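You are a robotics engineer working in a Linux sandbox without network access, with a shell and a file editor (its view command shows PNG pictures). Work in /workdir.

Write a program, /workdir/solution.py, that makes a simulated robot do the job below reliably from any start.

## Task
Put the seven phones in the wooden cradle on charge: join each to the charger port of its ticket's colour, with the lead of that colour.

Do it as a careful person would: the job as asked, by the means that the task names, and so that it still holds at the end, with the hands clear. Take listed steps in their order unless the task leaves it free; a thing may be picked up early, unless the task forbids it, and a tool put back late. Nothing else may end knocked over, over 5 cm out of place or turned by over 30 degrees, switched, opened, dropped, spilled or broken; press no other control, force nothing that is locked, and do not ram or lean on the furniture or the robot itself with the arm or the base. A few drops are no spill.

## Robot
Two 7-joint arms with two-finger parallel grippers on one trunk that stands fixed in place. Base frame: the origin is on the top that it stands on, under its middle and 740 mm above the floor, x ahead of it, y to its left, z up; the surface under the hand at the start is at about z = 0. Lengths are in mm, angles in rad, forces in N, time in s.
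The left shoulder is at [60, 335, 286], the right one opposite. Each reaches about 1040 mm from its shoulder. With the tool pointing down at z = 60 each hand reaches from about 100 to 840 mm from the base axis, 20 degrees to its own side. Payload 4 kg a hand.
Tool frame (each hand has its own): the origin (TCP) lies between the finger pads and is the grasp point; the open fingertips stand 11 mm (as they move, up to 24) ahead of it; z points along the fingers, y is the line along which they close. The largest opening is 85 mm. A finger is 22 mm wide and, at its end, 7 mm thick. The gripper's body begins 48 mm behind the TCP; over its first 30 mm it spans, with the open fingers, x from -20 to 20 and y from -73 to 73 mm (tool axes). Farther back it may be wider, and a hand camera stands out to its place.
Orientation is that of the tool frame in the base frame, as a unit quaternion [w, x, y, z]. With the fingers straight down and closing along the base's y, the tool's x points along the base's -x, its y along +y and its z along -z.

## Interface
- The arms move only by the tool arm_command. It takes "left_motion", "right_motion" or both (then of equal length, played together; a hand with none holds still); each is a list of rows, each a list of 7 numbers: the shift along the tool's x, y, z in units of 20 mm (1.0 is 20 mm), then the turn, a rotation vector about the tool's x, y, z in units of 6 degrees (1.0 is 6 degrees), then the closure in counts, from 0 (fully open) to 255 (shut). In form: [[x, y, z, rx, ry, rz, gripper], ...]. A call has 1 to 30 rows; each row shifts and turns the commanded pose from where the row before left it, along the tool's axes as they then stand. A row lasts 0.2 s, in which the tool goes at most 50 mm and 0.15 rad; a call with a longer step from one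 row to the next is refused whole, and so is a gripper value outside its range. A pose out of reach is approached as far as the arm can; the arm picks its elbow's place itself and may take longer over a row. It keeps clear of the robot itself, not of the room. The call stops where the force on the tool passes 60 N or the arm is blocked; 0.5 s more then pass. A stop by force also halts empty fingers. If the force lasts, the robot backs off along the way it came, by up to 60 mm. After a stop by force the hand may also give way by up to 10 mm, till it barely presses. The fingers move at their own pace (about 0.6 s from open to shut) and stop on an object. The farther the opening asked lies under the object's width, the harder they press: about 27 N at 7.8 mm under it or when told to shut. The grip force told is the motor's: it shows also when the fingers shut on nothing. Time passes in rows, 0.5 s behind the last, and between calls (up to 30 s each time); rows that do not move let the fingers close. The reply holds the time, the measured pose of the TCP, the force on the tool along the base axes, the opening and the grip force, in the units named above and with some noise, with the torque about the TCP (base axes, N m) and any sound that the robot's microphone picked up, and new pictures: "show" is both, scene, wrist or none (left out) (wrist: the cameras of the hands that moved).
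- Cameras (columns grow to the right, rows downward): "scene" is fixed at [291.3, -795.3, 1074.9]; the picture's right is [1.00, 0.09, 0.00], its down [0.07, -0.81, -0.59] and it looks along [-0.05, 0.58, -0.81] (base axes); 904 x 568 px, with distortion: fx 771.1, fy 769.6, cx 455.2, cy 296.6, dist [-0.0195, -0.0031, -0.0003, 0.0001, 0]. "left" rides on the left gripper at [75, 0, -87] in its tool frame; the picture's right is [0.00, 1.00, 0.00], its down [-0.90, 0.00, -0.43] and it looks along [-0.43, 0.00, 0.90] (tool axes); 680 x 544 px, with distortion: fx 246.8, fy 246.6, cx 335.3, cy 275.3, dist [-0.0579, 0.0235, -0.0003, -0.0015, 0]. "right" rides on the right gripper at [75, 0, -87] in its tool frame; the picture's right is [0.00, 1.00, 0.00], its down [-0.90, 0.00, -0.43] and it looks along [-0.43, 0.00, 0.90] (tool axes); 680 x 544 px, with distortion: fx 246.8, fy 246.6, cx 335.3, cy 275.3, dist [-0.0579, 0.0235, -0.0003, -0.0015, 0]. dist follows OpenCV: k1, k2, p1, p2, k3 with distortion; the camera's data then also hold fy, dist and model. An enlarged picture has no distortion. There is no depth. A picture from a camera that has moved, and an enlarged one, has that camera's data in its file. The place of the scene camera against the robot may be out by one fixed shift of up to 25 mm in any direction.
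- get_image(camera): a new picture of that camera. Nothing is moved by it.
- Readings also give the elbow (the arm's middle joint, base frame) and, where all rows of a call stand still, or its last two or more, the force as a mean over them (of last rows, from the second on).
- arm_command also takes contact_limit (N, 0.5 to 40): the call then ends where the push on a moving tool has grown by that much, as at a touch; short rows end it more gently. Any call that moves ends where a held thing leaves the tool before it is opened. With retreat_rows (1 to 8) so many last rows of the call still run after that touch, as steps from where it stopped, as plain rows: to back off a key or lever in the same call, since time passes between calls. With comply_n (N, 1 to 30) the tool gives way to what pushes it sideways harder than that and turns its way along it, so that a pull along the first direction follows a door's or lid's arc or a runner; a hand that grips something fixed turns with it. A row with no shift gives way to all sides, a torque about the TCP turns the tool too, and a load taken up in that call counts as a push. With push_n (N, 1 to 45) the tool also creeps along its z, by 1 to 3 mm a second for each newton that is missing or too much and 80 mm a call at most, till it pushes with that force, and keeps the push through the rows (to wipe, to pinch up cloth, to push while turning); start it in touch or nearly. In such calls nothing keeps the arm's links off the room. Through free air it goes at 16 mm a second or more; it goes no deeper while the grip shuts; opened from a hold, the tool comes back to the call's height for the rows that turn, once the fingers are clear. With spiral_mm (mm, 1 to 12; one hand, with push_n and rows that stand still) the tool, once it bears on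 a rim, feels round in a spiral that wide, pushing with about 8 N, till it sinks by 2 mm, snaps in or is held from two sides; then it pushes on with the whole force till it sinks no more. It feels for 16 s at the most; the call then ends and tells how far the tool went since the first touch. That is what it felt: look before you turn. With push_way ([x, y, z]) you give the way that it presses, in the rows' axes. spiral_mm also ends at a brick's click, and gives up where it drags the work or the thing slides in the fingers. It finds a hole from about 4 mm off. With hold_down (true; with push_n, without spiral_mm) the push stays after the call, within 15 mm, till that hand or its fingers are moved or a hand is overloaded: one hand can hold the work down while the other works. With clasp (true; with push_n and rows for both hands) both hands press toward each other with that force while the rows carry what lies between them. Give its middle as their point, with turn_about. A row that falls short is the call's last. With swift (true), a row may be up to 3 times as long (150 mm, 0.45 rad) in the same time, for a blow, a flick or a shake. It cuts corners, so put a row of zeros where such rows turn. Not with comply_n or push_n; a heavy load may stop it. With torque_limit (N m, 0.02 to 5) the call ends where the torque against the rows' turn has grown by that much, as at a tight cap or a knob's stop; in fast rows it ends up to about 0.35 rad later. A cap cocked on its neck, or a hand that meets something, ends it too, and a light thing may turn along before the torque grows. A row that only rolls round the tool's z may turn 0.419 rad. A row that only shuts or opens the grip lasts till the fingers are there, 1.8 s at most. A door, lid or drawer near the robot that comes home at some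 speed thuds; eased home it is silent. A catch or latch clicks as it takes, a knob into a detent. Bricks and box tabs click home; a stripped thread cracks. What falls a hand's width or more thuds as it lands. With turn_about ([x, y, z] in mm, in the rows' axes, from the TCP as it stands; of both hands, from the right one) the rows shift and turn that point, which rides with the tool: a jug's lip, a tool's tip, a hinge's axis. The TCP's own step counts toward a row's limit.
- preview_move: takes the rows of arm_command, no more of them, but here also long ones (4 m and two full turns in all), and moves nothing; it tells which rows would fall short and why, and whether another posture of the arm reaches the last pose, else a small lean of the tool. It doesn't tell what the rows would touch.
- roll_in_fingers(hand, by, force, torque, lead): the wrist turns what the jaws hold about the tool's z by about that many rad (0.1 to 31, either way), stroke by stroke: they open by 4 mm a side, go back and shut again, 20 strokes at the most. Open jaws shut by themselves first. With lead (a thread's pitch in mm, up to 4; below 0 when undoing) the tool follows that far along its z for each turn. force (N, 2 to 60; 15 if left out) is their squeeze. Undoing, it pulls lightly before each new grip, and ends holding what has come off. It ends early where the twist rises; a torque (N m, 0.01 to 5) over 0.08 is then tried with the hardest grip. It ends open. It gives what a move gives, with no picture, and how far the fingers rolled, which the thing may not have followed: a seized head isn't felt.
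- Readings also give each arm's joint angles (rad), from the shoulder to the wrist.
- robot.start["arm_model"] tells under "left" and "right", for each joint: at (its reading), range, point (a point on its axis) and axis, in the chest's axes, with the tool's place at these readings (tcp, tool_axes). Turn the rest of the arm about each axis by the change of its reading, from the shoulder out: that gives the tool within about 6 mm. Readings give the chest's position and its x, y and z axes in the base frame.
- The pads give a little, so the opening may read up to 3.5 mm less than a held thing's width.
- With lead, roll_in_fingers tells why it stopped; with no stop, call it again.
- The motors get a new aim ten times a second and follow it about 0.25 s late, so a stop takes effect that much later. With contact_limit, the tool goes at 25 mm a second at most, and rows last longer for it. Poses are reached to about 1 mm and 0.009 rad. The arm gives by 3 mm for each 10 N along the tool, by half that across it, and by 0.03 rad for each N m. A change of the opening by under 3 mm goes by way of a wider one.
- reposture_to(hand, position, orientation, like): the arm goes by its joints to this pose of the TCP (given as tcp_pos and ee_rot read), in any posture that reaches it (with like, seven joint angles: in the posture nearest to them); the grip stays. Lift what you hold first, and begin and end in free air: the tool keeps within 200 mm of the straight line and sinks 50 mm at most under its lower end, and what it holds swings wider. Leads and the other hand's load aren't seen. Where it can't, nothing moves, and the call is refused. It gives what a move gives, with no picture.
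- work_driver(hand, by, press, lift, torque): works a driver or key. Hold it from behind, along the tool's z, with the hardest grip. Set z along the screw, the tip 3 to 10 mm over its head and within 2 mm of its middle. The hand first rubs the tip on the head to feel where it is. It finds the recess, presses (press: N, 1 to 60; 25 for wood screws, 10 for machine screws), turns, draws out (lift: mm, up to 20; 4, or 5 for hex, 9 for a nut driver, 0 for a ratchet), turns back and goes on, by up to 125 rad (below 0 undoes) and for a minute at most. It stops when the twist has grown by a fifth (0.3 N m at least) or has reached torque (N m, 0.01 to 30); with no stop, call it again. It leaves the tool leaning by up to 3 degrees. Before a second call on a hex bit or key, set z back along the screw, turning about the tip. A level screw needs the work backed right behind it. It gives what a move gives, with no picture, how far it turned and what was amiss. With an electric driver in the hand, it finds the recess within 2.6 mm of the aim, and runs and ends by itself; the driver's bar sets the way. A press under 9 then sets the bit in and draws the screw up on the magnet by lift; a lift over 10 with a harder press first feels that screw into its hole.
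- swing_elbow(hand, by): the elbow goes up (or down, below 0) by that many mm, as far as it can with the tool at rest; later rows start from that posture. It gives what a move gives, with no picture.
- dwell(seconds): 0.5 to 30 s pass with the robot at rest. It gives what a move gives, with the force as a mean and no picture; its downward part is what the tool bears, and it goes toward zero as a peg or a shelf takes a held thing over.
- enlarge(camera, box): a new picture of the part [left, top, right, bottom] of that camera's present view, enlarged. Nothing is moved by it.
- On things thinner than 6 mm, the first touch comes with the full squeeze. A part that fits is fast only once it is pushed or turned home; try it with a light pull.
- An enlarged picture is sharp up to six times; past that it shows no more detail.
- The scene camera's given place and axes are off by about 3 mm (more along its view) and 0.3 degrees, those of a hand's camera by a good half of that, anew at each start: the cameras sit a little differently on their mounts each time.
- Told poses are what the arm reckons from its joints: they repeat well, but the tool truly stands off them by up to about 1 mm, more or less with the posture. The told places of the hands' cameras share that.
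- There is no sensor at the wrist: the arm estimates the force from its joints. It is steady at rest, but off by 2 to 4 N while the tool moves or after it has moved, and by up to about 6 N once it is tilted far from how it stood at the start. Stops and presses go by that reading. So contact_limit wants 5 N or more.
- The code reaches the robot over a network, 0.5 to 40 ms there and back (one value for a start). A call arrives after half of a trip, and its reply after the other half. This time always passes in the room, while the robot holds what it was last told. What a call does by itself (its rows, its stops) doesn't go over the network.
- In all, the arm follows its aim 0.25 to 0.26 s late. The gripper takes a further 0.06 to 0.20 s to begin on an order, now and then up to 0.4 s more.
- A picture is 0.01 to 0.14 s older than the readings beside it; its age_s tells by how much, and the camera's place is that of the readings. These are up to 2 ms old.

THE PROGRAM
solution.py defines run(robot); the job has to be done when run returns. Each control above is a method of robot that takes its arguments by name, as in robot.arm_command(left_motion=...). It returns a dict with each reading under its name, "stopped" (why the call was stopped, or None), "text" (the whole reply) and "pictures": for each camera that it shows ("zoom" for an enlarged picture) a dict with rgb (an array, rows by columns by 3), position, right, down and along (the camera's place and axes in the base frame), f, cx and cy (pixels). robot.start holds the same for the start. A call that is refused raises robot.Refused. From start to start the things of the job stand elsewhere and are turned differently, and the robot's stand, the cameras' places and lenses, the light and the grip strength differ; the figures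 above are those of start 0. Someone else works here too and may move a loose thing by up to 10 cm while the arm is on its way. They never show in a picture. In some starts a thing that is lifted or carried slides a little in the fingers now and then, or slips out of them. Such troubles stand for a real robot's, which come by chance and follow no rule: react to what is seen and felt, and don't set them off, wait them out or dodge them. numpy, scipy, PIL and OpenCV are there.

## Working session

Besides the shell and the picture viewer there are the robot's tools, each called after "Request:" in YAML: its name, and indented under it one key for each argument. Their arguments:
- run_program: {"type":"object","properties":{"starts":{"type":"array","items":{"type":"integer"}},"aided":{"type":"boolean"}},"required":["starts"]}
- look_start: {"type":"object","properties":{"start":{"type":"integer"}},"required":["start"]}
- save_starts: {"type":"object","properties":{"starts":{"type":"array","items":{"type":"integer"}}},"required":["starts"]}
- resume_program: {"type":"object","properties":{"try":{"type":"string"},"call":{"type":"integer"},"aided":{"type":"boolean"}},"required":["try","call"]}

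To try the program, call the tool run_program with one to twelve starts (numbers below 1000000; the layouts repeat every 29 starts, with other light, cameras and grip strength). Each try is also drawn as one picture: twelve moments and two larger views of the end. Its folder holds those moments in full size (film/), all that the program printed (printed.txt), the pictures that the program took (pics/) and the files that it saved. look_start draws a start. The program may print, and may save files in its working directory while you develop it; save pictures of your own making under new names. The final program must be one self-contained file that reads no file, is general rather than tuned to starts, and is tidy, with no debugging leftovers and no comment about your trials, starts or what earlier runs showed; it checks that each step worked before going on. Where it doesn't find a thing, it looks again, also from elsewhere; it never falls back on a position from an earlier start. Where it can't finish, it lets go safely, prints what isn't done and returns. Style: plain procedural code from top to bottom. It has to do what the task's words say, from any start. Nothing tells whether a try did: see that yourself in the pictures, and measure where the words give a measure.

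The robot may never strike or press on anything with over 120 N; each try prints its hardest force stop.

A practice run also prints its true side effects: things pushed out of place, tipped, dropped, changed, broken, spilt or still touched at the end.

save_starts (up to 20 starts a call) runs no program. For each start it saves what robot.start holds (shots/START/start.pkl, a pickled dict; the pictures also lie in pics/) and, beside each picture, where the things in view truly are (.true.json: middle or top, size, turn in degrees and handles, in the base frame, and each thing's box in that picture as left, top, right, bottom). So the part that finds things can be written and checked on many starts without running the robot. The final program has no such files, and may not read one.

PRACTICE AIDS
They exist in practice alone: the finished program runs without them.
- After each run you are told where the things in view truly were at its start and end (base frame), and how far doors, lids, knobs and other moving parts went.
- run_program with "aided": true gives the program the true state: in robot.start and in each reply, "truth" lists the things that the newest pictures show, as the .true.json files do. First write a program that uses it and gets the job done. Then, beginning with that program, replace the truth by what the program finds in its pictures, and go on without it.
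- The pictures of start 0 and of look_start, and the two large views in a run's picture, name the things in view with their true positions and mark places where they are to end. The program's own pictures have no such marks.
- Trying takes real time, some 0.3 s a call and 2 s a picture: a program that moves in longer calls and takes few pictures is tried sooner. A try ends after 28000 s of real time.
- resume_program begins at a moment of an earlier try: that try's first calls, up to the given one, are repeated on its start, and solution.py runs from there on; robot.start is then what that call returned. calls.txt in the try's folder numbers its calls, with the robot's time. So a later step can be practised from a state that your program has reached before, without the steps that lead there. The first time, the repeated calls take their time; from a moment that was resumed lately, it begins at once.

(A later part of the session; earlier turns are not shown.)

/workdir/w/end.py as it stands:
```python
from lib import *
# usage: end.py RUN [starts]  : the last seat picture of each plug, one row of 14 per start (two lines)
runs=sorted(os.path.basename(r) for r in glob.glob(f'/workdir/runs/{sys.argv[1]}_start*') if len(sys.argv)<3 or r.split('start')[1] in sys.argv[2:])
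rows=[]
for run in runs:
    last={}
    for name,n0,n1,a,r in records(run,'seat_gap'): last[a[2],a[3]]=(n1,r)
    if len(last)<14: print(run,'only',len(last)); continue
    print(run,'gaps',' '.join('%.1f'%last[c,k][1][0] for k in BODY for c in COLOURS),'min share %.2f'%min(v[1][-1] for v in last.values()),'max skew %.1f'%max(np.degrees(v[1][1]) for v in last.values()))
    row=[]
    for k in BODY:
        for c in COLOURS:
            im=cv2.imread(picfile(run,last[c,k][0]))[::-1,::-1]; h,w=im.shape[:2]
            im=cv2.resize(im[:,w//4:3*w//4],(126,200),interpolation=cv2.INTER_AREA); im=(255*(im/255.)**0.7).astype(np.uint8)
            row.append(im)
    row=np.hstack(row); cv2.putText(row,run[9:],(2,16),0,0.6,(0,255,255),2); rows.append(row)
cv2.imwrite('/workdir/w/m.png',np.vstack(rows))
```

Request:
run_program:
  starts: [110,121,122,123,124,125,126,127,128,129,130,131]

```text
start 110: the program ran to its end; ended at 1166 s after 674 calls; force stops 0; side effects: none; picture: runs/026_start110/film.png
truly, at the start (base frame, mm): blue charging lead middle [243.0, 125.0, 2.0]; blue wide plug middle [340.0, 127.0, 4.0], turned -101.0 degrees; blue narrow plug middle [332.0, 88.0, 4.0], turned -101.0 degrees; yellow charging lead middle [234.0, 266.0, 2.0]; yellow wide plug middle [329.0, 289.0, 4.0], turned -88.0 degrees; yellow narrow plug middle [329.0, 249.0, 4.0], turned -88.0 degrees; red charging lead middle [281.0, 184.0, 2.0]; red wide plug middle [375.0, 208.0, 4.0], turned -88.0 degrees; red narrow plug middle [376.0, 168.0, 4.0], turned -88.0 degrees; white charging lead middle [193.0, 8.0, 2.0]; white wide plug middle [289.0, 25.0, 4.0], turned -91.0 degrees; white narrow plug middle [287.0, -15.0, 4.0], turned -91.0 degrees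; green charging lead middle [258.0, -88.0, 2.0]; green wide plug middle [348.0, -50.0, 4.0], turned -78.0 degrees; green narrow plug middle [355.0, -89.0, 4.0], turned -78.0 degrees; purple charging lead middle [264.0, 42.0, 3.0]
truly, at the end (base frame, mm): blue charging lead middle [345.0, 208.0, 51.0]; blue wide plug middle [389.0, 130.0, 26.0], turned -90.0 degrees; blue narrow plug middle [458.0, 258.0, 73.0], turned -90.0 degrees; yellow charging lead middle [352.0, 153.0, 29.0]; yellow wide plug middle [389.0, 180.0, 26.0], turned -90.0 degrees; yellow narrow plug middle [458.0, 182.0, 73.0], turned -90.0 degrees; red charging lead middle [343.0, 85.0, 58.0]; red wide plug middle [388.0, 30.0, 26.0], turned -90.0 degrees; red narrow plug middle [458.0, 106.0, 73.0], turned -90.0 degrees; white charging lead middle [345.0, 44.0, 28.0]; white wide plug middle [388.0, 80.0, 26.0], turned -90.0 degrees; white narrow plug middle [457.0, 30.0, 73.0], turned -91.0 degrees; green charging lead middle [341.0, -76.0, 64.0]; green wide plug middle [389.0, -120.0, 26.0], turned -90.0 degrees; green narrow plug middle [458.0, -46.0, 73.0], turned -90.0 degrees; purple charging lead middle [340.0, -82.0, 31.0]

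start 121: the program ran to its end; ended at 950 s after 573 calls; force stops 0; side effects: none; picture: runs/026_start121/film.png
truly, at the start (base frame, mm): blue charging lead middle [221.0, 10.0, 2.0]; blue wide plug middle [317.0, 27.0, 4.0], turned -91.0 degrees; blue narrow plug middle [315.0, -13.0, 4.0], turned -91.0 degrees; yellow charging lead middle [168.0, 110.0, 3.0]; yellow wide plug middle [241.0, 176.0, 4.0], turned -58.0 degrees; yellow narrow plug middle [259.0, 141.0, 4.0], turned -59.0 degrees; red charging lead middle [163.0, 54.0, 2.0]; red wide plug middle [251.0, 95.0, 4.0], turned -75.0 degrees; red narrow plug middle [260.0, 58.0, 4.0], turned -77.0 degrees; white charging lead middle [197.0, -148.0, 2.0]; white wide plug middle [292.0, -124.0, 4.0], turned -88.0 degrees; white narrow plug middle [292.0, -164.0, 4.0], turned -88.0 degrees; green charging lead middle [172.0, -235.0, 2.0]; green wide plug middle [265.0, -205.0, 4.0], turned -84.0 degrees; green narrow plug middle [268.0, -244.0, 4.0], turned -84.0 degrees; purple charging lead middle [193.0, -75.0, 2.0]
truly, at the end (base frame, mm): blue charging lead middle [296.0, 108.0, 48.0]; blue wide plug middle [339.0, 30.0, 26.0], turned -90.0 degrees; blue narrow plug middle [407.0, 158.0, 72.0], turned -90.0 degrees; yellow charging lead middle [301.0, 53.0, 29.0]; yellow wide plug middle [338.0, 80.0, 26.0], turned -90.0 degrees; yellow narrow plug middle [408.0, 82.0, 73.0], turned -90.0 degrees; red charging lead middle [293.0, -14.0, 56.0]; red wide plug middle [339.0, -70.0, 26.0], turned -90.0 degrees; red narrow plug middle [408.0, 6.0, 73.0], turned -90.0 degrees; white charging lead middle [304.0, -61.0, 26.0]; white wide plug middle [339.0, -20.0, 26.0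], turned -90.0 degrees; white narrow plug middle [407.0, -70.0, 74.0], turned -91.0 degrees; green charging lead middle [292.0, -169.0, 59.0]; green wide plug middle [339.0, -220.0, 26.0], turned -90.0 degrees; green narrow plug middle [407.0, -146.0, 73.0], turned -90.0 degrees; purple charging lead middle [292.0, -183.0, 30.0]

start 122: the program ran to its end; ended at 1011 s after 615 calls; force stops 0; side effects: none; picture: runs/026_start122/film.png
truly, at the start (base frame, mm): blue charging lead middle [195.0, 84.0, 4.0]; blue wide plug middle [282.0, 129.0, 4.0], turned -75.0 degrees; blue narrow plug middle [290.0, 91.0, 4.0], turned -73.0 degrees; yellow charging lead middle [206.0, 233.0, 3.0]; yellow wide plug middle [292.0, 288.0, 4.0], turned -66.0 degrees; yellow narrow plug middle [295.0, 250.0, 4.0], turned -65.0 degrees; red charging lead middle [247.0, 185.0, 3.0]; red wide plug middle [341.0, 204.0, 4.0], turned -91.0 degrees; red narrow plug middle [343.0, 164.0, 4.0], turned -91.0 degrees; white charging lead middle [239.0, -41.0, 2.0]; white wide plug middle [336.0, -26.0, 4.0], turned -93.0 degrees; white narrow plug middle [333.0, -65.0, 4.0], turned -93.0 degrees; green charging lead middle [240.0, -120.0, 2.0]; green wide plug middle [336.0, -103.0, 4.0], turned -92.0 degrees; green narrow plug middle [334.0, -143.0, 4.0], turned -92.0 degrees; purple charging lead middle [256.0, 55.0, 2.0]
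truly, at the end (base frame, mm): blue charging lead middle [345.0, 208.0, 52.0]; blue wide plug middle [388.0, 130.0, 27.0], turned -90.0 degrees; blue narrow plug middle [458.0, 258.0, 73.0], turned -90.0 degrees; yellow charging lead middle [352.0, 153.0, 29.0]; yellow wide plug middle [388.0, 180.0, 26.0], turned -90.0 degrees; yellow narrow plug middle [457.0, 182.0, 73.0], turned -90.0 degrees; red charging lead middle [344.0, 88.0, 55.0]; red wide plug middle [388.0, 30.0, 27.0], turned -90.0 degrees; red narrow plug middle [458.0, 106.0, 73.0], turned -90.0 degrees; white charging lead middle [349.0, 39.0, 28.0]; white wide plug middle [389.0, 80.0, 26.0], turned -90.0 degrees; white narrow plug middle [457.0, 30.0, 74.0], turned -90.0 degrees; green charging lead middle [341.0, -76.0, 63.0]; green wide plug middle [388.0, -120.0, 25.0], turned -89.0 degrees; green narrow plug middle [458.0, -46.0, 73.0], turned -90.0 degrees; purple charging lead middle [340.0, -82.0, 32.0]

start 123: the program ran to its end; ended at 997 s after 583 calls; force stops 0; side effects: none; picture: runs/026_start123/film.png
truly, at the start (base frame, mm): blue charging lead middle [234.0, 1.0, 2.0]; blue wide plug middle [330.0, 23.0, 4.0], turned -89.0 degrees; blue narrow plug middle [329.0, -17.0, 4.0], turned -89.0 degrees; yellow charging lead middle [266.0, 114.0, 3.0]; yellow wide plug middle [331.0, 187.0, 4.0], turned -54.0 degrees; yellow narrow plug middle [353.0, 154.0, 4.0], turned -53.0 degrees; red charging lead middle [249.0, 89.0, 4.0]; red wide plug middle [344.0, 76.0, 5.0], turned -108.0 degrees; red narrow plug middle [338.0, 60.0, 4.0], turned -98.0 degrees; white charging lead middle [198.0, -150.0, 2.0]; white wide plug middle [295.0, -138.0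, 4.0], turned -95.0 degrees; white narrow plug middle [290.0, -178.0, 4.0], turned -95.0 degrees; green charging lead middle [279.0, -211.0, 2.0]; green wide plug middle [364.0, -161.0, 4.0], turned -79.0 degrees; green narrow plug middle [371.0, -200.0, 4.0], turned -79.0 degrees; purple charging lead middle [265.0, -88.0, 2.0]
truly, at the end (base frame, mm): blue charging lead middle [345.0, 108.0, 51.0]; blue wide plug middle [388.0, 30.0, 26.0], turned -90.0 degrees; blue narrow plug middle [458.0, 158.0, 73.0], turned -90.0 degrees; yellow charging lead middle [351.0, 53.0, 29.0]; yellow wide plug middle [389.0, 80.0, 26.0], turned -90.0 degrees; yellow narrow plug middle [458.0, 82.0, 73.0], turned -90.0 degrees; red charging lead middle [343.0, -15.0, 58.0]; red wide plug middle [389.0, -70.0, 26.0], turned -90.0 degrees; red narrow plug middle [458.0, 6.0, 73.0], turned -90.0 degrees; white charging lead middle [345.0, -57.0, 27.0]; white wide plug middle [388.0, -20.0, 26.0], turned -90.0 degrees; white narrow plug middle [457.0, -69.0, 73.0], turned -91.0 degrees; green charging lead middle [344.0, -179.0, 63.0]; green wide plug middle [389.0, -220.0, 26.0], turned -90.0 degrees; green narrow plug middle [458.0, -146.0, 73.0], turned -90.0 degrees; purple charging lead middle [341.0, -187.0, 33.0]

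start 124: the program ran to its end; ended at 1085 s after 622 calls; force stops 0; side effects: none; picture: runs/026_start124/film.png
truly, at the start (base frame, mm): blue charging lead middle [223.0, 61.0, 2.0]; blue wide plug middle [320.0, 73.0, 4.0], turned -95.0 degrees; blue narrow plug middle [315.0, 33.0, 4.0], turned -95.0 degrees; yellow charging lead middle [279.0, 238.0, 2.0]; yellow wide plug middle [368.0, 279.0, 4.0], turned -77.0 degrees; yellow narrow plug middle [375.0, 239.0, 4.0], turned -77.0 degrees; red charging lead middle [174.0, 143.0, 2.0]; red wide plug middle [271.0, 151.0, 4.0], turned -97.0 degrees; red narrow plug middle [265.0, 112.0, 4.0], turned -97.0 degrees; white charging lead middle [237.0, -93.0, 2.0]; white wide plug middle [333.0, -75.0, 4.0], turned -91.0 degrees; white narrow plug middle [330.0, -115.0, 4.0], turned -91.0 degrees; green charging lead middle [181.0, -188.0, 2.0]; green wide plug middle [275.0, -163.0, 4.0], turned -87.0 degrees; green narrow plug middle [276.0, -203.0, 4.0], turned -87.0 degrees; purple charging lead middle [251.0, -32.0, 2.0]
truly, at the end (base frame, mm): blue charging lead middle [345.0, 158.0, 51.0]; blue wide plug middle [389.0, 80.0, 26.0], turned -90.0 degrees; blue narrow plug middle [458.0, 208.0, 73.0], turned -90.0 degrees; yellow charging lead middle [351.0, 103.0, 29.0]; yellow wide plug middle [389.0, 130.0, 26.0], turned -90.0 degrees; yellow narrow plug middle [458.0, 132.0, 73.0], turned -90.0 degrees; red charging lead middle [343.0, 36.0, 56.0]; red wide plug middle [389.0, -20.0, 26.0], turned -90.0 degrees; red narrow plug middle [458.0, 56.0, 73.0], turned -90.0 degrees; white charging lead middle [350.0, -11.0, 28.0]; white wide plug middle [389.0, 30.0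, 26.0], turned -90.0 degrees; white narrow plug middle [457.0, -20.0, 74.0], turned -90.0 degrees; green charging lead middle [342.0, -121.0, 62.0]; green wide plug middle [389.0, -170.0, 26.0], turned -90.0 degrees; purple charging lead middle [341.0, -134.0, 30.0]; purple wide plug middle [389.0, -70.0, 26.0], turned -90.0 degrees

start 125: the program ran to its end; ended at 1007 s after 588 calls; force stops 0; side effects: none; picture: runs/026_start125/film.png
truly, at the start (base frame, mm): blue charging lead middle [219.0, 56.0, 2.0]; blue wide plug middle [315.0, 73.0, 4.0], turned -92.0 degrees; blue narrow plug middle [312.0, 33.0, 4.0], turned -92.0 degrees; yellow charging lead middle [153.0, 177.0, 2.0]; yellow wide plug middle [239.0, 226.0, 4.0], turned -70.0 degrees; yellow narrow plug middle [246.0, 190.0, 4.0], turned -68.0 degrees; red charging lead middle [215.0, 124.0, 2.0]; red wide plug middle [309.0, 144.0, 4.0], turned -87.0 degrees; red narrow plug middle [311.0, 107.0, 4.0], turned -92.0 degrees; white charging lead middle [161.0, -50.0, 2.0]; white wide plug middle [255.0, -79.0, 4.0], turned -119.0 degrees; white narrow plug middle [234.0, -113.0, 4.0], turned -119.0 degrees; green charging lead middle [219.0, -202.0, 2.0]; green wide plug middle [301.0, -149.0, 4.0], turned -69.0 degrees; green narrow plug middle [314.0, -187.0, 4.0], turned -69.0 degrees; purple charging lead middle [237.0, -96.0, 4.0]
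truly, at the end (base frame, mm): blue charging lead middle [295.0, 158.0, 50.0]; blue wide plug middle [339.0, 80.0, 26.0], turned -90.0 degrees; blue narrow plug middle [408.0, 208.0, 73.0], turned -90.0 degrees; yellow charging lead middle [301.0, 103.0, 29.0]; yellow wide plug middle [338.0, 130.0, 26.0], turned -90.0 degrees; yellow narrow plug middle [408.0, 132.0, 73.0], turned -90.0 degrees; red charging lead middle [293.0, 35.0, 58.0]; red wide plug middle [338.0, -20.0, 26.0], turned -90.0 degrees; red narrow plug middle [408.0, 56.0, 73.0], turned -90.0 degrees; white charging lead middle [300.0, -11.0, 28.0]; white wide plug middle [339.0, 30.0, 26.0], turned -90.0 degrees; white narrow plug middle [407.0, -20.0, 74.0], turned -90.0 degrees; green charging lead middle [292.0, -123.0, 63.0]; green wide plug middle [338.0, -170.0, 26.0], turned -90.0 degrees; green narrow plug middle [408.0, -96.0, 73.0], turned -90.0 degrees; purple charging lead middle [290.0, -130.0, 32.0]

start 126: the program ran to its end; ended at 1053 s after 632 calls; force stops 0; side effects: none; picture: runs/026_start126/film.png
truly, at the start (base frame, mm): blue charging lead middle [219.0, 115.0, 3.0]; blue wide plug middle [316.0, 122.0, 5.0], turned -98.0 degrees; blue narrow plug middle [312.0, 86.0, 4.0], turned -97.0 degrees; yellow charging lead middle [208.0, 274.0, 2.0]; yellow wide plug middle [303.0, 296.0, 4.0], turned -89.0 degrees; yellow narrow plug middle [303.0, 256.0, 4.0], turned -89.0 degrees; red charging lead middle [265.0, 167.0, 2.0]; red wide plug middle [349.0, 218.0, 4.0], turned -71.0 degrees; red narrow plug middle [360.0, 179.0, 4.0], turned -71.0 degrees; white charging lead middle [195.0, -53.0, 3.0]; white wide plug middle [290.0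, -33.0, 4.0], turned -90.0 degrees; white narrow plug middle [289.0, -73.0, 4.0], turned -91.0 degrees; green charging lead middle [268.0, -67.0, 2.0]; green wide plug middle [366.0, -64.0, 4.0], turned -100.0 degrees; green narrow plug middle [357.0, -103.0, 4.0], turned -100.0 degrees; purple charging lead middle [258.0, -8.0, 2.0]
truly, at the end (base frame, mm): blue charging lead middle [345.0, 208.0, 51.0]; blue wide plug middle [388.0, 130.0, 26.0], turned -90.0 degrees; blue narrow plug middle [458.0, 258.0, 73.0], turned -90.0 degrees; yellow charging lead middle [351.0, 153.0, 29.0]; yellow wide plug middle [389.0, 180.0, 26.0], turned -90.0 degrees; yellow narrow plug middle [458.0, 182.0, 73.0], turned -90.0 degrees; red charging lead middle [342.0, 83.0, 58.0]; red wide plug middle [389.0, 30.0, 26.0], turned -90.0 degrees; red narrow plug middle [458.0, 105.0, 73.0], turned -90.0 degrees; white charging lead middle [350.0, 39.0, 28.0]; white wide plug middle [388.0, 80.0, 26.0], turned -90.0 degrees; white narrow plug middle [457.0, 29.0, 74.0], turned -90.0 degrees; green charging lead middle [342.0, -72.0, 66.0]; green wide plug middle [388.0, -120.0, 27.0], turned -90.0 degrees; green narrow plug middle [458.0, -46.0, 73.0], turned -90.0 degrees; purple charging lead middle [342.0, -79.0, 35.0]

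start 127: the program ran to its end; ended at 1755 s after 1000 calls; force stops 0; side effects: none; picture: runs/026_start127/film.png
truly, at the start (base frame, mm): blue charging lead middle [253.0, 97.0, 2.0]; blue wide plug middle [348.0, 120.0, 4.0], turned -88.0 degrees; blue narrow plug middle [348.0, 80.0, 4.0], turned -88.0 degrees; yellow charging lead middle [264.0, 275.0, 3.0]; yellow wide plug middle [358.0, 303.0, 4.0], turned -86.0 degrees; yellow narrow plug middle [358.0, 264.0, 4.0], turned -86.0 degrees; red charging lead middle [265.0, 221.0, 3.0]; red wide plug middle [361.0, 215.0, 5.0], turned -106.0 degrees; red narrow plug middle [352.0, 176.0, 4.0], turned -106.0 degrees; white charging lead middle [270.0, -50.0, 2.0]; white wide plug middle [365.0, -27.0, 4.0], turned -89.0 degrees; white narrow plug middle [365.0, -69.0, 4.0], turned -89.0 degrees; green charging lead middle [276.0, -73.0, 6.0]; green wide plug middle [366.0, -101.0, 5.0], turned -113.0 degrees; green narrow plug middle [365.0, -53.0, 5.0], turned -71.0 degrees; purple charging lead middle [272.0, 32.0, 2.0]
truly, at the end (base frame, mm): blue charging lead middle [345.0, 208.0, 52.0]; blue wide plug middle [388.0, 130.0, 27.0], turned -90.0 degrees; blue narrow plug middle [458.0, 258.0, 73.0], turned -90.0 degrees; yellow charging lead middle [351.0, 153.0, 29.0]; yellow wide plug middle [388.0, 180.0, 26.0], turned -90.0 degrees; yellow narrow plug middle [458.0, 182.0, 73.0], turned -90.0 degrees; red charging lead middle [342.0, 84.0, 58.0]; red wide plug middle [389.0, 30.0, 26.0], turned -90.0 degrees; red narrow plug middle [458.0, 106.0, 73.0], turned -90.0 degrees; white charging lead middle [345.0, 43.0, 27.0]; white wide plug middle [389.0, 80.0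, 26.0], turned -90.0 degrees; white narrow plug middle [458.0, 30.0, 73.0], turned -90.0 degrees; green charging lead middle [352.0, -75.0, 73.0]; green wide plug middle [388.0, -120.0, 26.0], turned 90.0 degrees; green narrow plug middle [457.0, -47.0, 72.0], turned 92.0 degrees; purple charging lead middle [340.0, -85.0, 35.0]

start 128: the program ran to its end; ended at 1344 s after 750 calls; force stops 0; side effects: none; picture: runs/026_start128/film.png
truly, at the start (base frame, mm): blue charging lead middle [202.0, 148.0, 2.0]; blue wide plug middle [296.0, 121.0, 4.0], turned -118.0 degrees; blue narrow plug middle [277.0, 86.0, 4.0], turned -118.0 degrees; yellow charging lead middle [276.0, 301.0, 2.0]; yellow wide plug middle [371.0, 325.0, 4.0], turned -88.0 degrees; yellow narrow plug middle [371.0, 285.0, 4.0], turned -88.0 degrees; red charging lead middle [275.0, 154.0, 5.0]; red wide plug middle [371.0, 156.0, 4.0], turned -97.0 degrees; red narrow plug middle [365.0, 116.0, 4.0], turned -97.0 degrees; white charging lead middle [204.0, -55.0, 2.0]; white wide plug middle [296.0, -22.0, 4.0], turned -82.0 degrees; white narrow plug middle [300.0, -62.0, 4.0], turned -82.0 degrees; green charging lead middle [276.0, -90.0, 2.0]; green wide plug middle [371.0, -61.0, 4.0], turned -92.0 degrees; green narrow plug middle [368.0, -101.0, 4.0], turned -92.0 degrees; purple charging lead middle [277.0, 6.0, 2.0]
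truly, at the end (base frame, mm): blue charging lead middle [345.0, 208.0, 51.0]; blue wide plug middle [388.0, 130.0, 26.0], turned -90.0 degrees; blue narrow plug middle [458.0, 258.0, 73.0], turned -90.0 degrees; yellow charging lead middle [351.0, 154.0, 29.0]; yellow wide plug middle [388.0, 180.0, 26.0], turned -90.0 degrees; yellow narrow plug middle [458.0, 182.0, 73.0], turned -90.0 degrees; red charging lead middle [342.0, 87.0, 58.0]; red wide plug middle [389.0, 30.0, 26.0], turned -90.0 degrees; red narrow plug middle [458.0, 106.0, 73.0], turned -90.0 degrees; white charging lead middle [345.0, 43.0, 28.0]; white wide plug middle [389.0, 80.0, 26.0], turned -90.0 degrees; white narrow plug middle [458.0, 30.0, 73.0], turned -90.0 degrees; green charging lead middle [344.0, -84.0, 68.0]; green wide plug middle [388.0, -120.0, 26.0], turned -90.0 degrees; green narrow plug middle [458.0, -46.0, 73.0], turned -90.0 degrees; purple charging lead middle [341.0, -88.0, 32.0]

start 129: the program ran to its end; ended at 944 s after 562 calls; force stops 0; side effects: none; picture: runs/026_start129/film.png
truly, at the start (base frame, mm): blue charging lead middle [200.0, 156.0, 2.0]; blue wide plug middle [295.0, 176.0, 4.0], turned -90.0 degrees; blue narrow plug middle [294.0, 136.0, 4.0], turned -90.0 degrees; yellow charging lead middle [241.0, 400.0, 2.0]; yellow wide plug middle [330.0, 359.0, 4.0], turned -127.0 degrees; yellow narrow plug middle [305.0, 327.0, 4.0], turned -127.0 degrees; red charging lead middle [206.0, 254.0, 2.0]; red wide plug middle [303.0, 261.0, 4.0], turned -97.0 degrees; red narrow plug middle [297.0, 222.0, 4.0], turned -97.0 degrees; white charging lead middle [224.0, 7.0, 2.0]; white wide plug middle [321.0, 20.0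, 4.0], turned -94.0 degrees; white narrow plug middle [316.0, -20.0, 4.0], turned -94.0 degrees; green charging lead middle [202.0, -82.0, 2.0]; green wide plug middle [296.0, -53.0, 4.0], turned -85.0 degrees; green narrow plug middle [298.0, -93.0, 4.0], turned -85.0 degrees; purple charging lead middle [199.0, 73.0, 2.0]
truly, at the end (base frame, mm): blue charging lead middle [295.0, 258.0, 51.0]; blue wide plug middle [339.0, 180.0, 26.0], turned -90.0 degrees; blue narrow plug middle [408.0, 308.0, 73.0], turned -90.0 degrees; yellow charging lead middle [302.0, 203.0, 29.0]; yellow wide plug middle [339.0, 230.0, 26.0], turned -90.0 degrees; yellow narrow plug middle [408.0, 232.0, 73.0], turned -90.0 degrees; red charging lead middle [293.0, 135.0, 58.0]; red wide plug middle [339.0, 80.0, 26.0], turned -90.0 degrees; red narrow plug middle [408.0, 156.0, 73.0], turned -90.0 degrees; white charging lead middle [300.0, 89.0, 28.0]; white wide plug middle [339.0, 130.0, 26.0], turned -90.0 degrees; white narrow plug middle [407.0, 80.0, 74.0], turned -90.0 degrees; green charging lead middle [292.0, -20.0, 62.0]; green wide plug middle [339.0, -70.0, 26.0], turned -90.0 degrees; green narrow plug middle [408.0, 4.0, 73.0], turned -90.0 degrees; purple charging lead middle [291.0, -34.0, 30.0]

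start 130: the program ran to its end; ended at 1095 s after 623 calls; force stops 0; side effects: none; picture: runs/026_start130/film.png
truly, at the start (base frame, mm): blue charging lead middle [250.0, 206.0, 2.0]; blue wide plug middle [344.0, 230.0, 4.0], turned -87.0 degrees; blue narrow plug middle [345.0, 190.0, 4.0], turned -87.0 degrees; yellow charging lead middle [281.0, 346.0, 3.0]; yellow wide plug middle [362.0, 409.0, 4.0], turned -59.0 degrees; yellow narrow plug middle [367.0, 373.0, 4.0], turned -57.0 degrees; red charging lead middle [259.0, 287.0, 3.0]; red wide plug middle [349.0, 298.0, 5.0], turned -99.0 degrees; red narrow plug middle [358.0, 271.0, 4.0], turned -91.0 degrees; white charging lead middle [189.0, 70.0, 2.0]; white wide plug middle [286.0, 76.0, 4.0], turned -98.0 degrees; white narrow plug middle [280.0, 37.0, 4.0], turned -98.0 degrees; green charging lead middle [182.0, 8.0, 2.0]; green wide plug middle [279.0, -4.0, 4.0], turned -109.0 degrees; green narrow plug middle [265.0, -42.0, 4.0], turned -109.0 degrees; purple charging lead middle [227.0, 148.0, 2.0]
truly, at the end (base frame, mm): blue charging lead middle [344.0, 307.0, 54.0]; blue wide plug middle [389.0, 230.0, 26.0], turned -90.0 degrees; blue narrow plug middle [458.0, 358.0, 73.0], turned -90.0 degrees; yellow charging lead middle [347.0, 311.0, 62.0]; yellow wide plug middle [389.0, 280.0, 26.0], turned 90.0 degrees; yellow narrow plug middle [458.0, 282.0, 73.0], turned 90.0 degrees; red charging lead middle [341.0, 181.0, 60.0]; red wide plug middle [388.0, 130.0, 26.0], turned -90.0 degrees; red narrow plug middle [458.0, 206.0, 73.0], turned -90.0 degrees; white charging lead middle [350.0, 139.0, 28.0]; white wide plug middle [388.0, 180.0, 26.0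], turned -90.0 degrees; white narrow plug middle [457.0, 130.0, 73.0], turned -90.0 degrees; green charging lead middle [342.0, 30.0, 62.0]; green wide plug middle [389.0, -20.0, 26.0], turned -90.0 degrees; green narrow plug middle [458.0, 54.0, 73.0], turned -90.0 degrees; purple charging lead middle [341.0, 17.0, 30.0]

start 131: the program ran to its end; ended at 925 s after 552 calls; force stops 0; side effects: none; picture: runs/026_start131/film.png
truly, at the start (base frame, mm): blue charging lead middle [282.0, 97.0, 2.0]; blue wide plug middle [377.0, 74.0, 4.0], turned -115.0 degrees; blue narrow plug middle [359.0, 39.0, 4.0], turned -115.0 degrees; yellow charging lead middle [183.0, 216.0, 2.0]; yellow wide plug middle [280.0, 225.0, 4.0], turned -97.0 degrees; yellow narrow plug middle [274.0, 185.0, 4.0], turned -97.0 degrees; red charging lead middle [277.0, 150.0, 4.0]; red wide plug middle [358.0, 209.0, 4.0], turned -74.0 degrees; red narrow plug middle [368.0, 170.0, 4.0], turned -74.0 degrees; white charging lead middle [197.0, -116.0, 2.0]; white wide plug middle [284.0, -72.0, 4.0], turned -74.0 degrees; white narrow plug middle [293.0, -110.0, 4.0], turned -74.0 degrees; green charging lead middle [269.0, -164.0, 2.0]; green wide plug middle [361.0, -130.0, 4.0], turned -82.0 degrees; green narrow plug middle [365.0, -170.0, 4.0], turned -82.0 degrees; purple charging lead middle [252.0, -25.0, 2.0]
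truly, at the end (base frame, mm): blue charging lead middle [345.0, 158.0, 51.0]; blue wide plug middle [389.0, 80.0, 26.0], turned -90.0 degrees; blue narrow plug middle [458.0, 208.0, 73.0], turned -90.0 degrees; yellow charging lead middle [351.0, 104.0, 29.0]; yellow wide plug middle [388.0, 130.0, 26.0], turned -90.0 degrees; yellow narrow plug middle [458.0, 132.0, 73.0], turned -90.0 degrees; red charging lead middle [343.0, 23.0, 67.0]; red wide plug middle [388.0, -20.0, 26.0], turned -90.0 degrees; red narrow plug middle [457.0, 56.0, 73.0], turned -90.0 degrees; white charging lead middle [350.0, -11.0, 28.0]; white wide plug middle [389.0, 30.0, 26.0], turned -90.0 degrees; white narrow plug middle [457.0, -20.0, 74.0], turned -90.0 degrees; green charging lead middle [342.0, -120.0, 62.0]; green wide plug middle [389.0, -170.0, 26.0], turned -90.0 degrees; green narrow plug middle [458.0, -96.0, 73.0], turned -90.0 degrees; purple charging lead middle [341.0, -134.0, 30.0]
```

```bash
cd /workdir && cp -r src src_026 && python3 w/lg.py 026 && python3 w/end.py 026
```

```text
start110 [re] 35:Ple [bl] 63:Ple [pu] 92:Ple 109:Sye 137:Fye [wh] 174:Ple 191:Sbl 220:Fbl 246:Swh 275:Fwh [gr] 312:Ple 330:Sre 360:Fre 386:Spu 415:Fpu 443:Sor 454:LAYri 472:Sor 483:LAYri 501:Sor 530:For !536 no plug of orange lead was found that can be gripped! 536:For !556 no plug of orange lead was found that can be gripped! 556:For 591:Sgr 621:Fgr #673 t1166  END real 1202.91 cpu 73.50

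start121 [re] 35:Ple [bl] 62:Ple 80:Sye {91 left the} !91 stopped in row 11 (left hand): held thing left tool; commanded pose is! 98:Sye 126:Fye [pu] 162:Ple 179:Sbl 208:Fbl 234:Swh 263:Fwh [gr] 300:Ple 318:Sre 348:Fre 376:Spu 405:Fpu 433:Sor 462:For 489:Sgr 520:Fgr #572 t950  END real 1074.69 cpu 60.75

start122 [bl] 35:Ple [pu] 62:Ple [re] 90:Ple 107:Sye {117 left the} !117 stopped in row 3 (left hand): held thing left tool; commanded pose is ! 125:Sye {136 left the} !136 stopped in row 3 (left hand): held thing left tool; commanded pose is ! 144:Sye pinch 154:LAYle 154:Ple 171:Sye 199:Fye 225:Sbl 254:Fbl 280:Swh 308:Fwh [gr] 344:Ple 362:Sre 392:Fre 418:Spu 447:Fpu 475:Sor 504:For 531:Sgr 562:Fgr #614 t1011  END real 1088.29 cpu 68.45

start123 [re] pinch 35:Ple [bl] 63:Ple 80:Sye 108:Fye [pu] 144:Ple 161:Sbl 190:Fbl 216:Swh 245:Fwh [gr] 282:Ple 300:Sre 330:Fre [or] 368:Ple 386:Spu 415:Fpu 443:Sor 472:For 500:Sgr 530:Fgr #582 t997  END real 1068.52 cpu 60.42

start124 [re] 35:Ple [bl] 62:Ple 79:Sye 107:Fye [pu] 143:Ple 160:Sbl 189:Fbl 215:Swh 244:Fwh 271:Sre 301:Fre [gr] 339:Ple 357:Spu 386:Fpu 414:Sor TWIST 436:LAYri 454:Sor pinch 465:LAYri 483:Sor 512:For 539:Sgr 569:Fgr #621 t1085  END real 1197.26 cpu 64.92

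start125 [re] 35:Ple [bl] 63:Ple 81:Sye 109:Fye [pu] 146:Ple [wh] 174:Ple 191:Sbl 220:Fbl 246:Swh 275:Fwh [gr] 314:Ple 332:Sre 362:Fre 390:Spu 419:Fpu 447:Sor 476:For 503:Sgr 533:Fgr #587 t1007  END real 1075.78 cpu 61.50

start126 [re] 35:Ple [bl] 62:Ple 79:Sye 107:Fye 133:Sbl 162:Fbl [pu] 199:Ple 217:Swh 245:Fwh [gr] 282:Ple 300:Sre !316 grip on red lead missed! 323:Sre pinch 333:LAYle 333:Ple 350:Sre 379:Fre 405:Spu 435:Fpu 463:Sor 474:LAYri 492:Sor 521:For 549:Sgr 579:Fgr #631 t1053  END real 1176.46 cpu 69.56

start127 [bl] 35:Ple [re] 63:Ple 80:Sye 109:Fye [pu] 145:Ple 163:Sbl 192:Fbl 218:Swh 247:Fwh [gr] !283 grip on green lead missed! [gr] !300 grip on green lead missed! [gr] 318:Ple [or] 346:Ple 363:Sre 393:Fre 419:Spu 448:Fpu 476:Sor 504:For 532:Sgr TWIST 551:LAYle 551:Ple 569:Sgr pinch 579:LAYle 579:Ple 596:Sgr TWIST 615:LAYle 615:Ple 633:Sgr pinch 643:LAYle 643:Ple 660:Sgr TWIST 679:LAYle 679:Ple 697:Sgr pinch 707:LAYle 707:Ple 724:Sgr TWIST 743:LAYle 743:Ple 761:Sgr pinch 771:LAYle 771:Ple 788:Sgr 817:Fgr !824 no plug of green lead was found that can be gripped! 824:Fgr pinch {849 pop} 879:UNPLUGor !884 grip on orange lead missed! 895:UNPLUGor {900 pop} 911:For 939:Fgr #999 t1755  END real 1814.94 cpu 104.35

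start128 [re] 35:Ple [bl] 63:Ple 80:Sye 109:Fye [pu] 147:Ple 165:Sbl 194:Fbl 220:Swh 248:Fwh [gr] 285:Ple 303:Sre 333:Fre [or] 369:Ple 387:Spu 416:Fpu 444:Sor TWIST 463:LAYle 463:Ple 481:Sor pinch 491:LAYle 491:Ple 508:Sor TWIST 527:LAYle 527:Ple 545:Sor pinch 555:LAYle 555:Ple 572:Sor TWIST 591:LAYle 591:Ple 609:Sor 639:For 667:Sgr 697:Fgr #749 t1344  END real 1424.83 cpu 78.52

start129 [re] 36:Ple [bl] 64:Ple 82:Sye 112:Fye [pu] 151:Ple 168:Sbl 197:Fbl 223:Swh 252:Fwh [gr] 289:Ple 307:Sre 337:Fre 363:Spu 394:Fpu 422:Sor 451:For 478:Sgr 509:Fgr #561 t944  END real 1017.81 cpu 58.77

start130 [bl] 36:Ple [pu] 65:Ple [re] 93:Ple 110:Sye pinch 120:LAYle 137:Sye 148:LAYle 148:Ple 165:Sye 199:Fye 227:Sbl 257:Fbl 284:Swh 313:Fwh [gr] 349:Ple 367:Sre 397:Fre 423:Spu 453:Fpu 482:Sor 513:For 540:Sgr 570:Fgr #622 t1095  END real 1190.21 cpu 65.91

start131 [re] 36:Ple [bl] 63:Ple 81:Sye 109:Fye [pu] 145:Ple 162:Sbl 191:Fbl 217:Swh 246:Fwh [gr] 283:Ple 300:Sre 330:Fre 356:Spu 385:Fpu 413:Sor 442:For 469:Sgr 499:Fgr #551 t925  END real 999.94 cpu 58.71

026_start110 gaps 0.2 -0.1 -0.1 0.2 0.1 -0.1 0.0 -0.7 -1.3 -0.7 -0.9 -0.9 -0.8 -1.0 min share 0.59 max skew 0.6
026_start121 gaps -0.0 -0.4 -0.8 -0.4 -0.8 -0.2 -0.0 -1.5 -0.7 -1.3 -0.6 -0.9 -1.1 -0.7 min share 0.55 max skew 0.5
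026_start122 gaps -0.0 -0.2 -0.3 0.1 -0.4 -0.6 -0.3 -0.9 -0.6 -0.8 -0.7 -1.1 -0.5 -0.3 min share 0.45 max skew 0.6
026_start123 gaps -0.3 -0.3 -0.3 -0.1 -0.1 0.0 -0.4 -0.5 -0.3 -0.8 -0.4 -1.2 -0.3 -0.8 min share 0.45 max skew 1.0
026_start124 gaps -0.2 0.5 0.4 0.3 0.5 0.0 0.4 -0.1 -0.1 0.0 -0.5 0.2 -0.1 -0.5 min share 0.40 max skew 0.6
026_start125 gaps 0.0 0.1 -0.4 -0.3 -0.5 0.2 -0.6 -0.7 -1.2 -0.4 -0.8 -0.4 -0.7 -0.2 min share 0.46 max skew 0.7
026_start126 gaps -0.8 -0.5 -1.6 -0.7 -1.6 -1.4 -1.0 -2.6 -1.2 -2.8 -1.9 -2.7 -1.7 -1.8 min share 0.48 max skew 0.7
026_start127 gaps 0.5 0.2 1.2 0.3 0.6 -0.0 0.8 0.1 -0.4 0.1 0.6 0.1 -0.1 0.3 min share 0.46 max skew 1.7
026_start128 gaps -0.3 -0.2 -0.5 -0.0 -0.4 -0.6 0.0 -0.9 -0.4 -1.0 -0.7 -1.6 -0.7 -0.7 min share 0.36 max skew 0.8
026_start129 gaps -0.0 -0.4 -0.7 -0.1 -0.5 -0.2 -0.2 -0.7 -0.6 -0.8 -0.6 -0.9 -0.4 -0.4 min share 0.42 max skew 0.6
026_start130 gaps -0.1 -0.5 0.2 -0.6 0.2 -0.1 0.0 -1.2 -0.9 -0.1 -0.2 -1.0 -1.1 -0.7 min share 0.51 max skew 0.5
026_start131 gaps 0.5 -0.4 -0.0 -0.8 -0.8 0.4 -0.9 -1.5 -1.3 -1.1 -0.4 -1.0 -0.6 -0.1 min share 0.47 max skew 0.6
```

View /workdir/w/m.png

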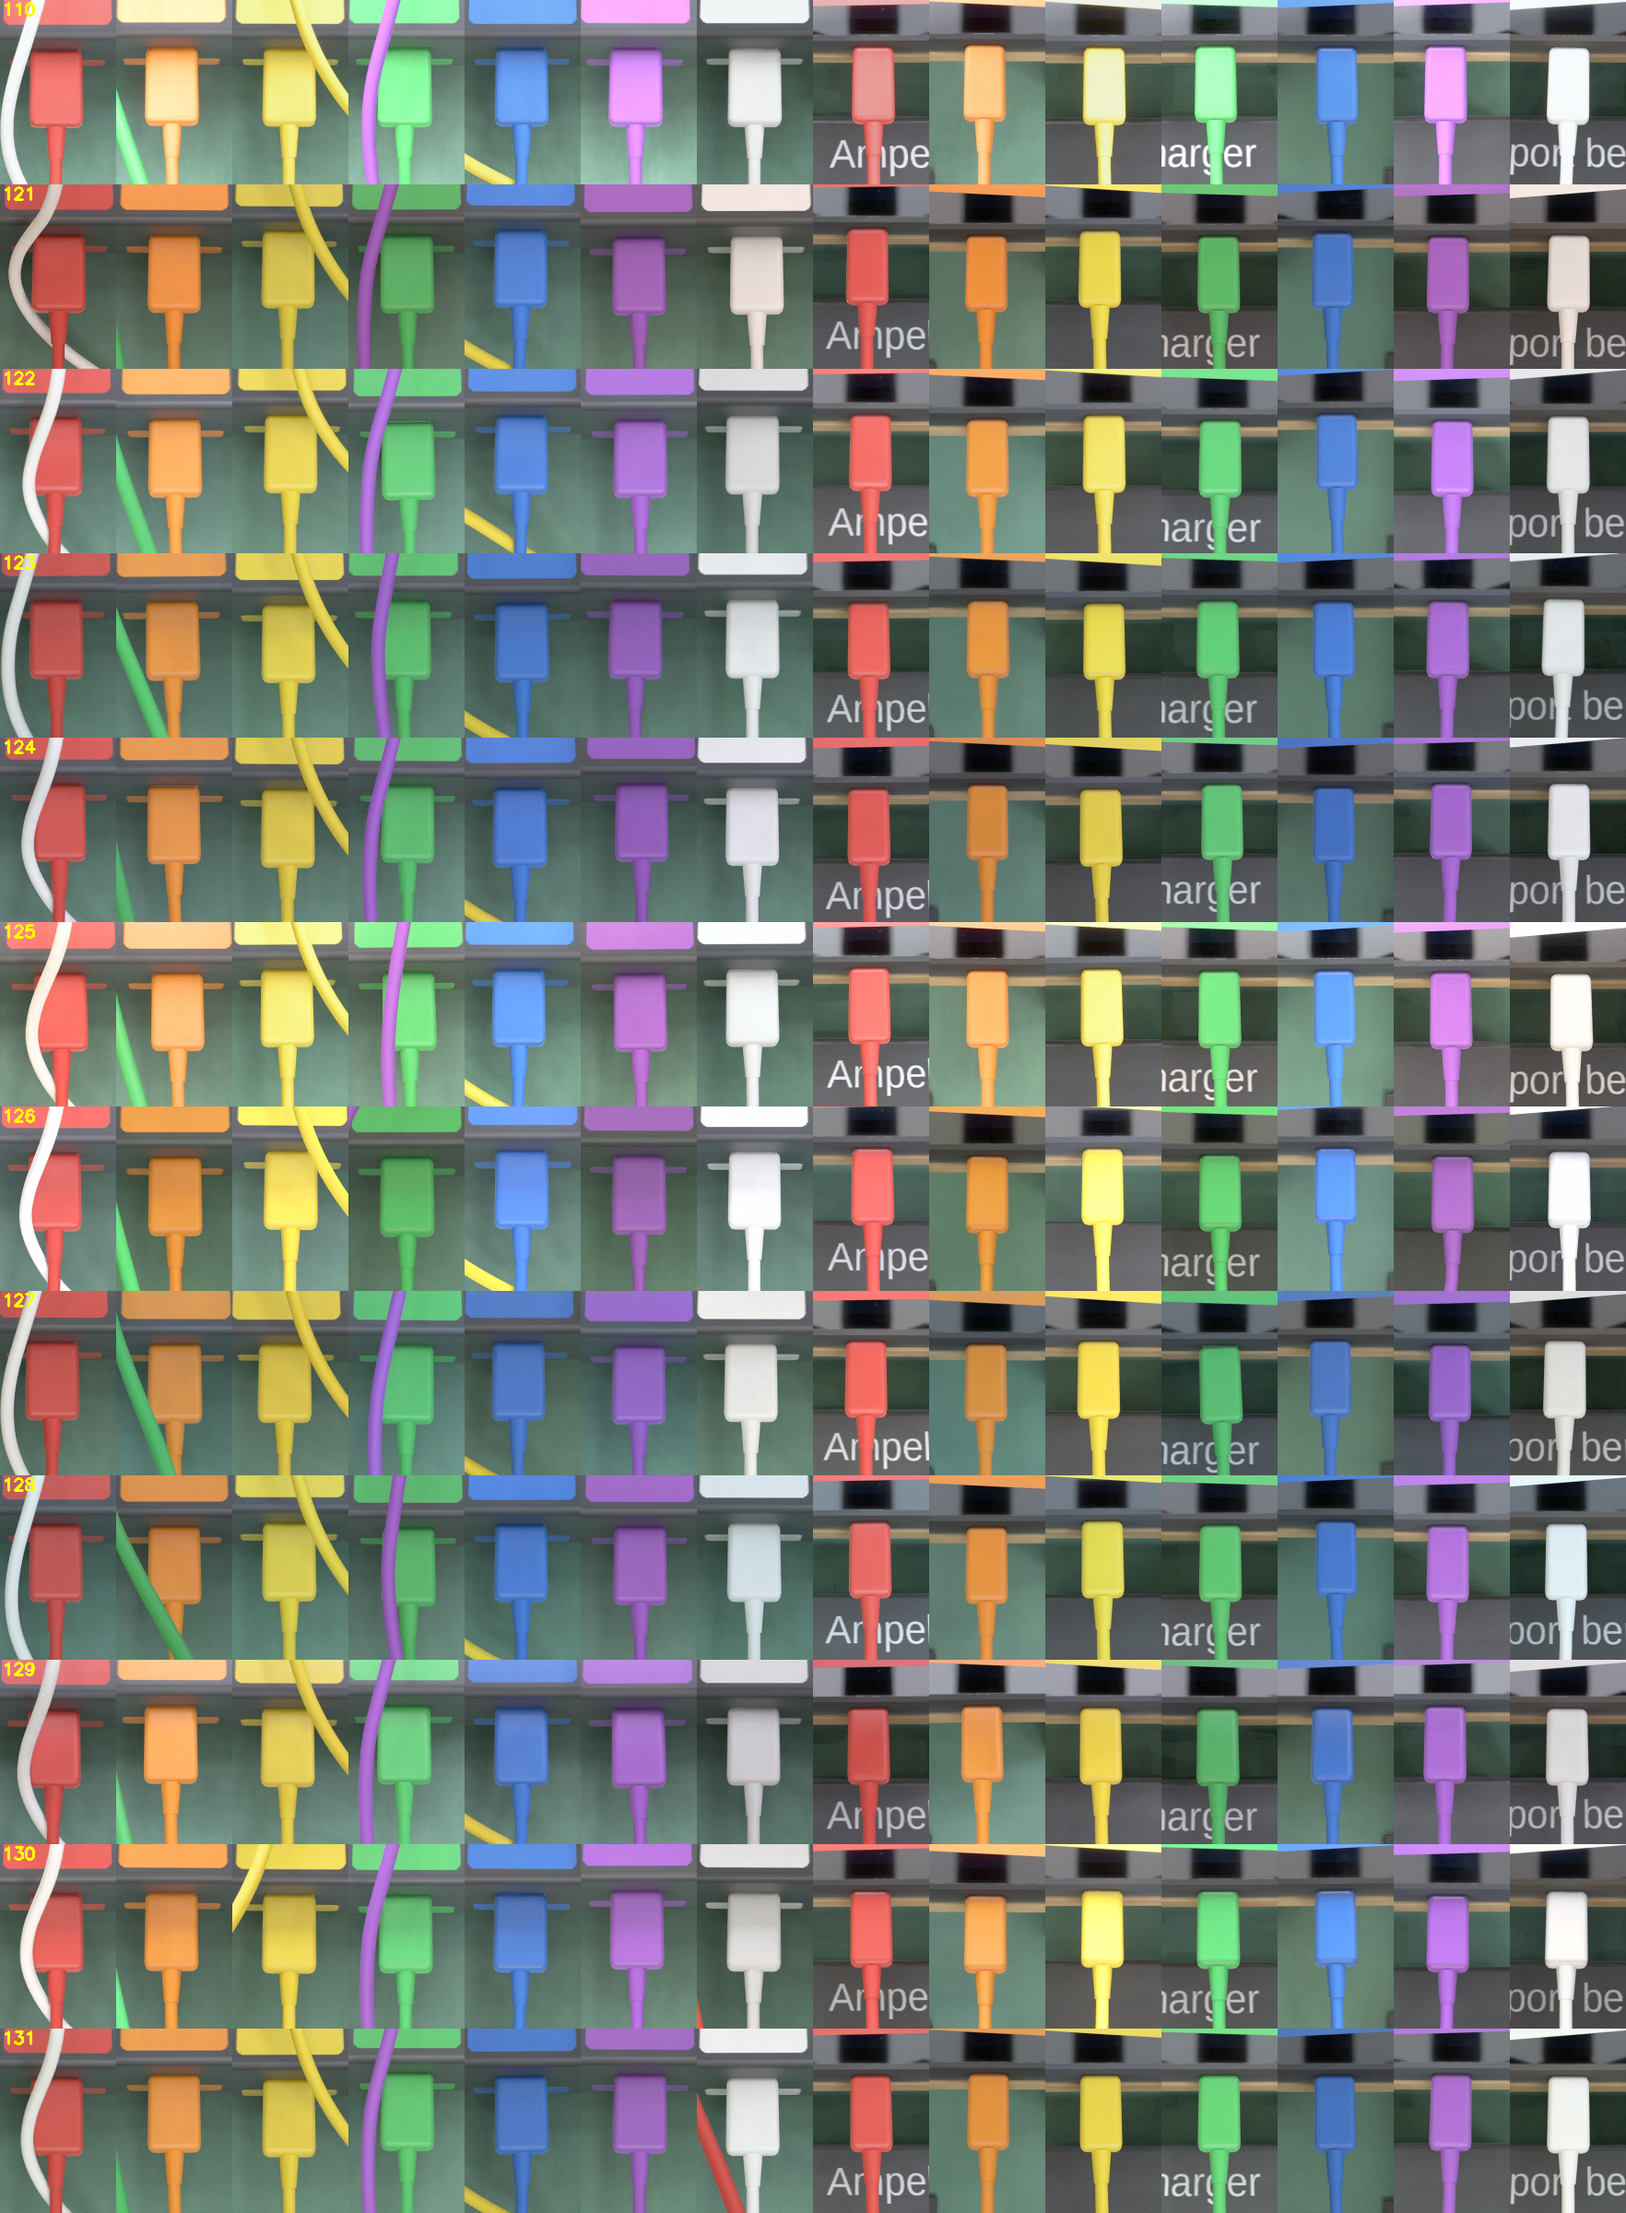

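```bash
cd /workdir && python3 w/v.py 5 026s127:539,551,576,603,615,679,743,786,795,807 026s128:451,463,515,527,591,616,628 026s124:421,427,436; python3 w/lg.py 026_start127 788 912 | grep -v seat_gap
```

```text
#788 >start_lead green
#788 guesses_on = (<green wide [596.0 508.8 3.] ypr[96. -0. 0.] s0.94>, <green narrow [685.0 467.8 3.] ypr[36. -0. 0.] s1.00>, <green narrow [604.0 411.8 3.] ypr[-96. -0. 0.] s0.61>)
#794 seen = (<green wide [594.3 509.6 5.8] ypr[96.8 -5.6 -1.6] s0.60>)
#794 plan_grip = <[594.9 504.7 24.7] ypr[-96.8 -0. 0.] o23.0 held=<green wide w16.0 rTrue [-5. -0. 20.7] ypr[0. -0. 0.]> room=2.5 s7.20>
#796 move left [594.3 504.4 24.1] F [-0.9 -0.3 -0.4] w 22.80
#797 picked w 16.10
#809 way_past_cables = [-0.0 -31.1 -0.]
#811 held <green wide w16.0 rTrue [-6.3 0.5 21.1] ypr[0. -0. 0.]> pic811
#811 port = ([399.3 -119.3 26.], 0.67)
#813 move left [382.6 -120. 47.] F [-9.9 -1. 0.4] w 16.1 heard: snap
#814 move left [383. -120. 47.1] F [-14.8 0. 0.7] w 16.10
#817 plug_in = True
#817 >work_on green
#817 >finish_lead green narrow
#824 seen = (<green wide [351.2 -200.2 4.8] ypr[-51.4 1.6 14.] s0.34>)
#824 PRINT Setback: no plug of the green lead was found that can be gripped
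#824 >work_on green
#824 >finish_lead green narrow
#831 guesses_on = (<green narrow [388.0 -121.1 3.] ypr[-6. -0. 0.] s0.90>, <green narrow [343.0 -186.1 3.] ypr[-48. -0. 0.] s0.76>, <green narrow [292.0 -119.1 3.] ypr[-48. -0. 0.] s0.67>)
#838 seen = ()
#844 seen = (<green narrow [349.9 -194.9 3.2] ypr[-47.7 -1.6 2.6] s0.46>)
#844 plan_grip = <[325.4 -167.3 24.2] ypr[49.1 -0. 0.] o10.6 held=<green narrow w3.6 rFalse [-36.9 0. 21.2] ypr[0. -0. 0.]> room=2.5 s1.83>
#846 move right [326.3 -167.4 25.1] F [-0.8 -1.7 -1.5] w 10.00
#847 picked w 2.90
#849 move right [311.7 -230.7 138.6] F [-0.2 0.2 -3.6] w 2.9 heard: pop
#851 move right [311.9 -230.9 27.5] F [-1.1 1.6 0.2] w 2.90
#879 >unplug orange wide
#880 way_past_cables = [0. 0. 0.]
#882 move right [385.5 -70.5 44.5] F [-1.5 -1.9 0.2] w 24.80
#884 PRINT Setback: the grip on the orange lead missed
#895 >unplug orange narrow
#896 way_past_cables = [0. 0. 0.]
#898 move right [454.1 -199.2 92.9] F [-2.2 0.8 -2.4] w 20.80
#899 picked w 12.40
#900 move right [429.9 -198.8 93.4] F [0.4 1. -3.3] w 12.4 heard: pop
#901 unplug = right
#903 way_past_cables = [0. 0. 0.]
#905 held <orange narrow rTrue w12.5 [-2.6 -0.4 20.6] ypr[0. -0. 0.]> pic905
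#905 port = ([469.6 -198.6 72.5], 0.71)
#907 move right [457.1 -198.2 93.2] F [-14.5 0.2 0.2] w 12.4 heard: snap
#908 move right [457.1 -198.2 93.2] F [-14.2 0.8 0.5] w 12.40
#911 plug_in = True
#911 >work_on orange
#911 >finish_lead orange wide
```

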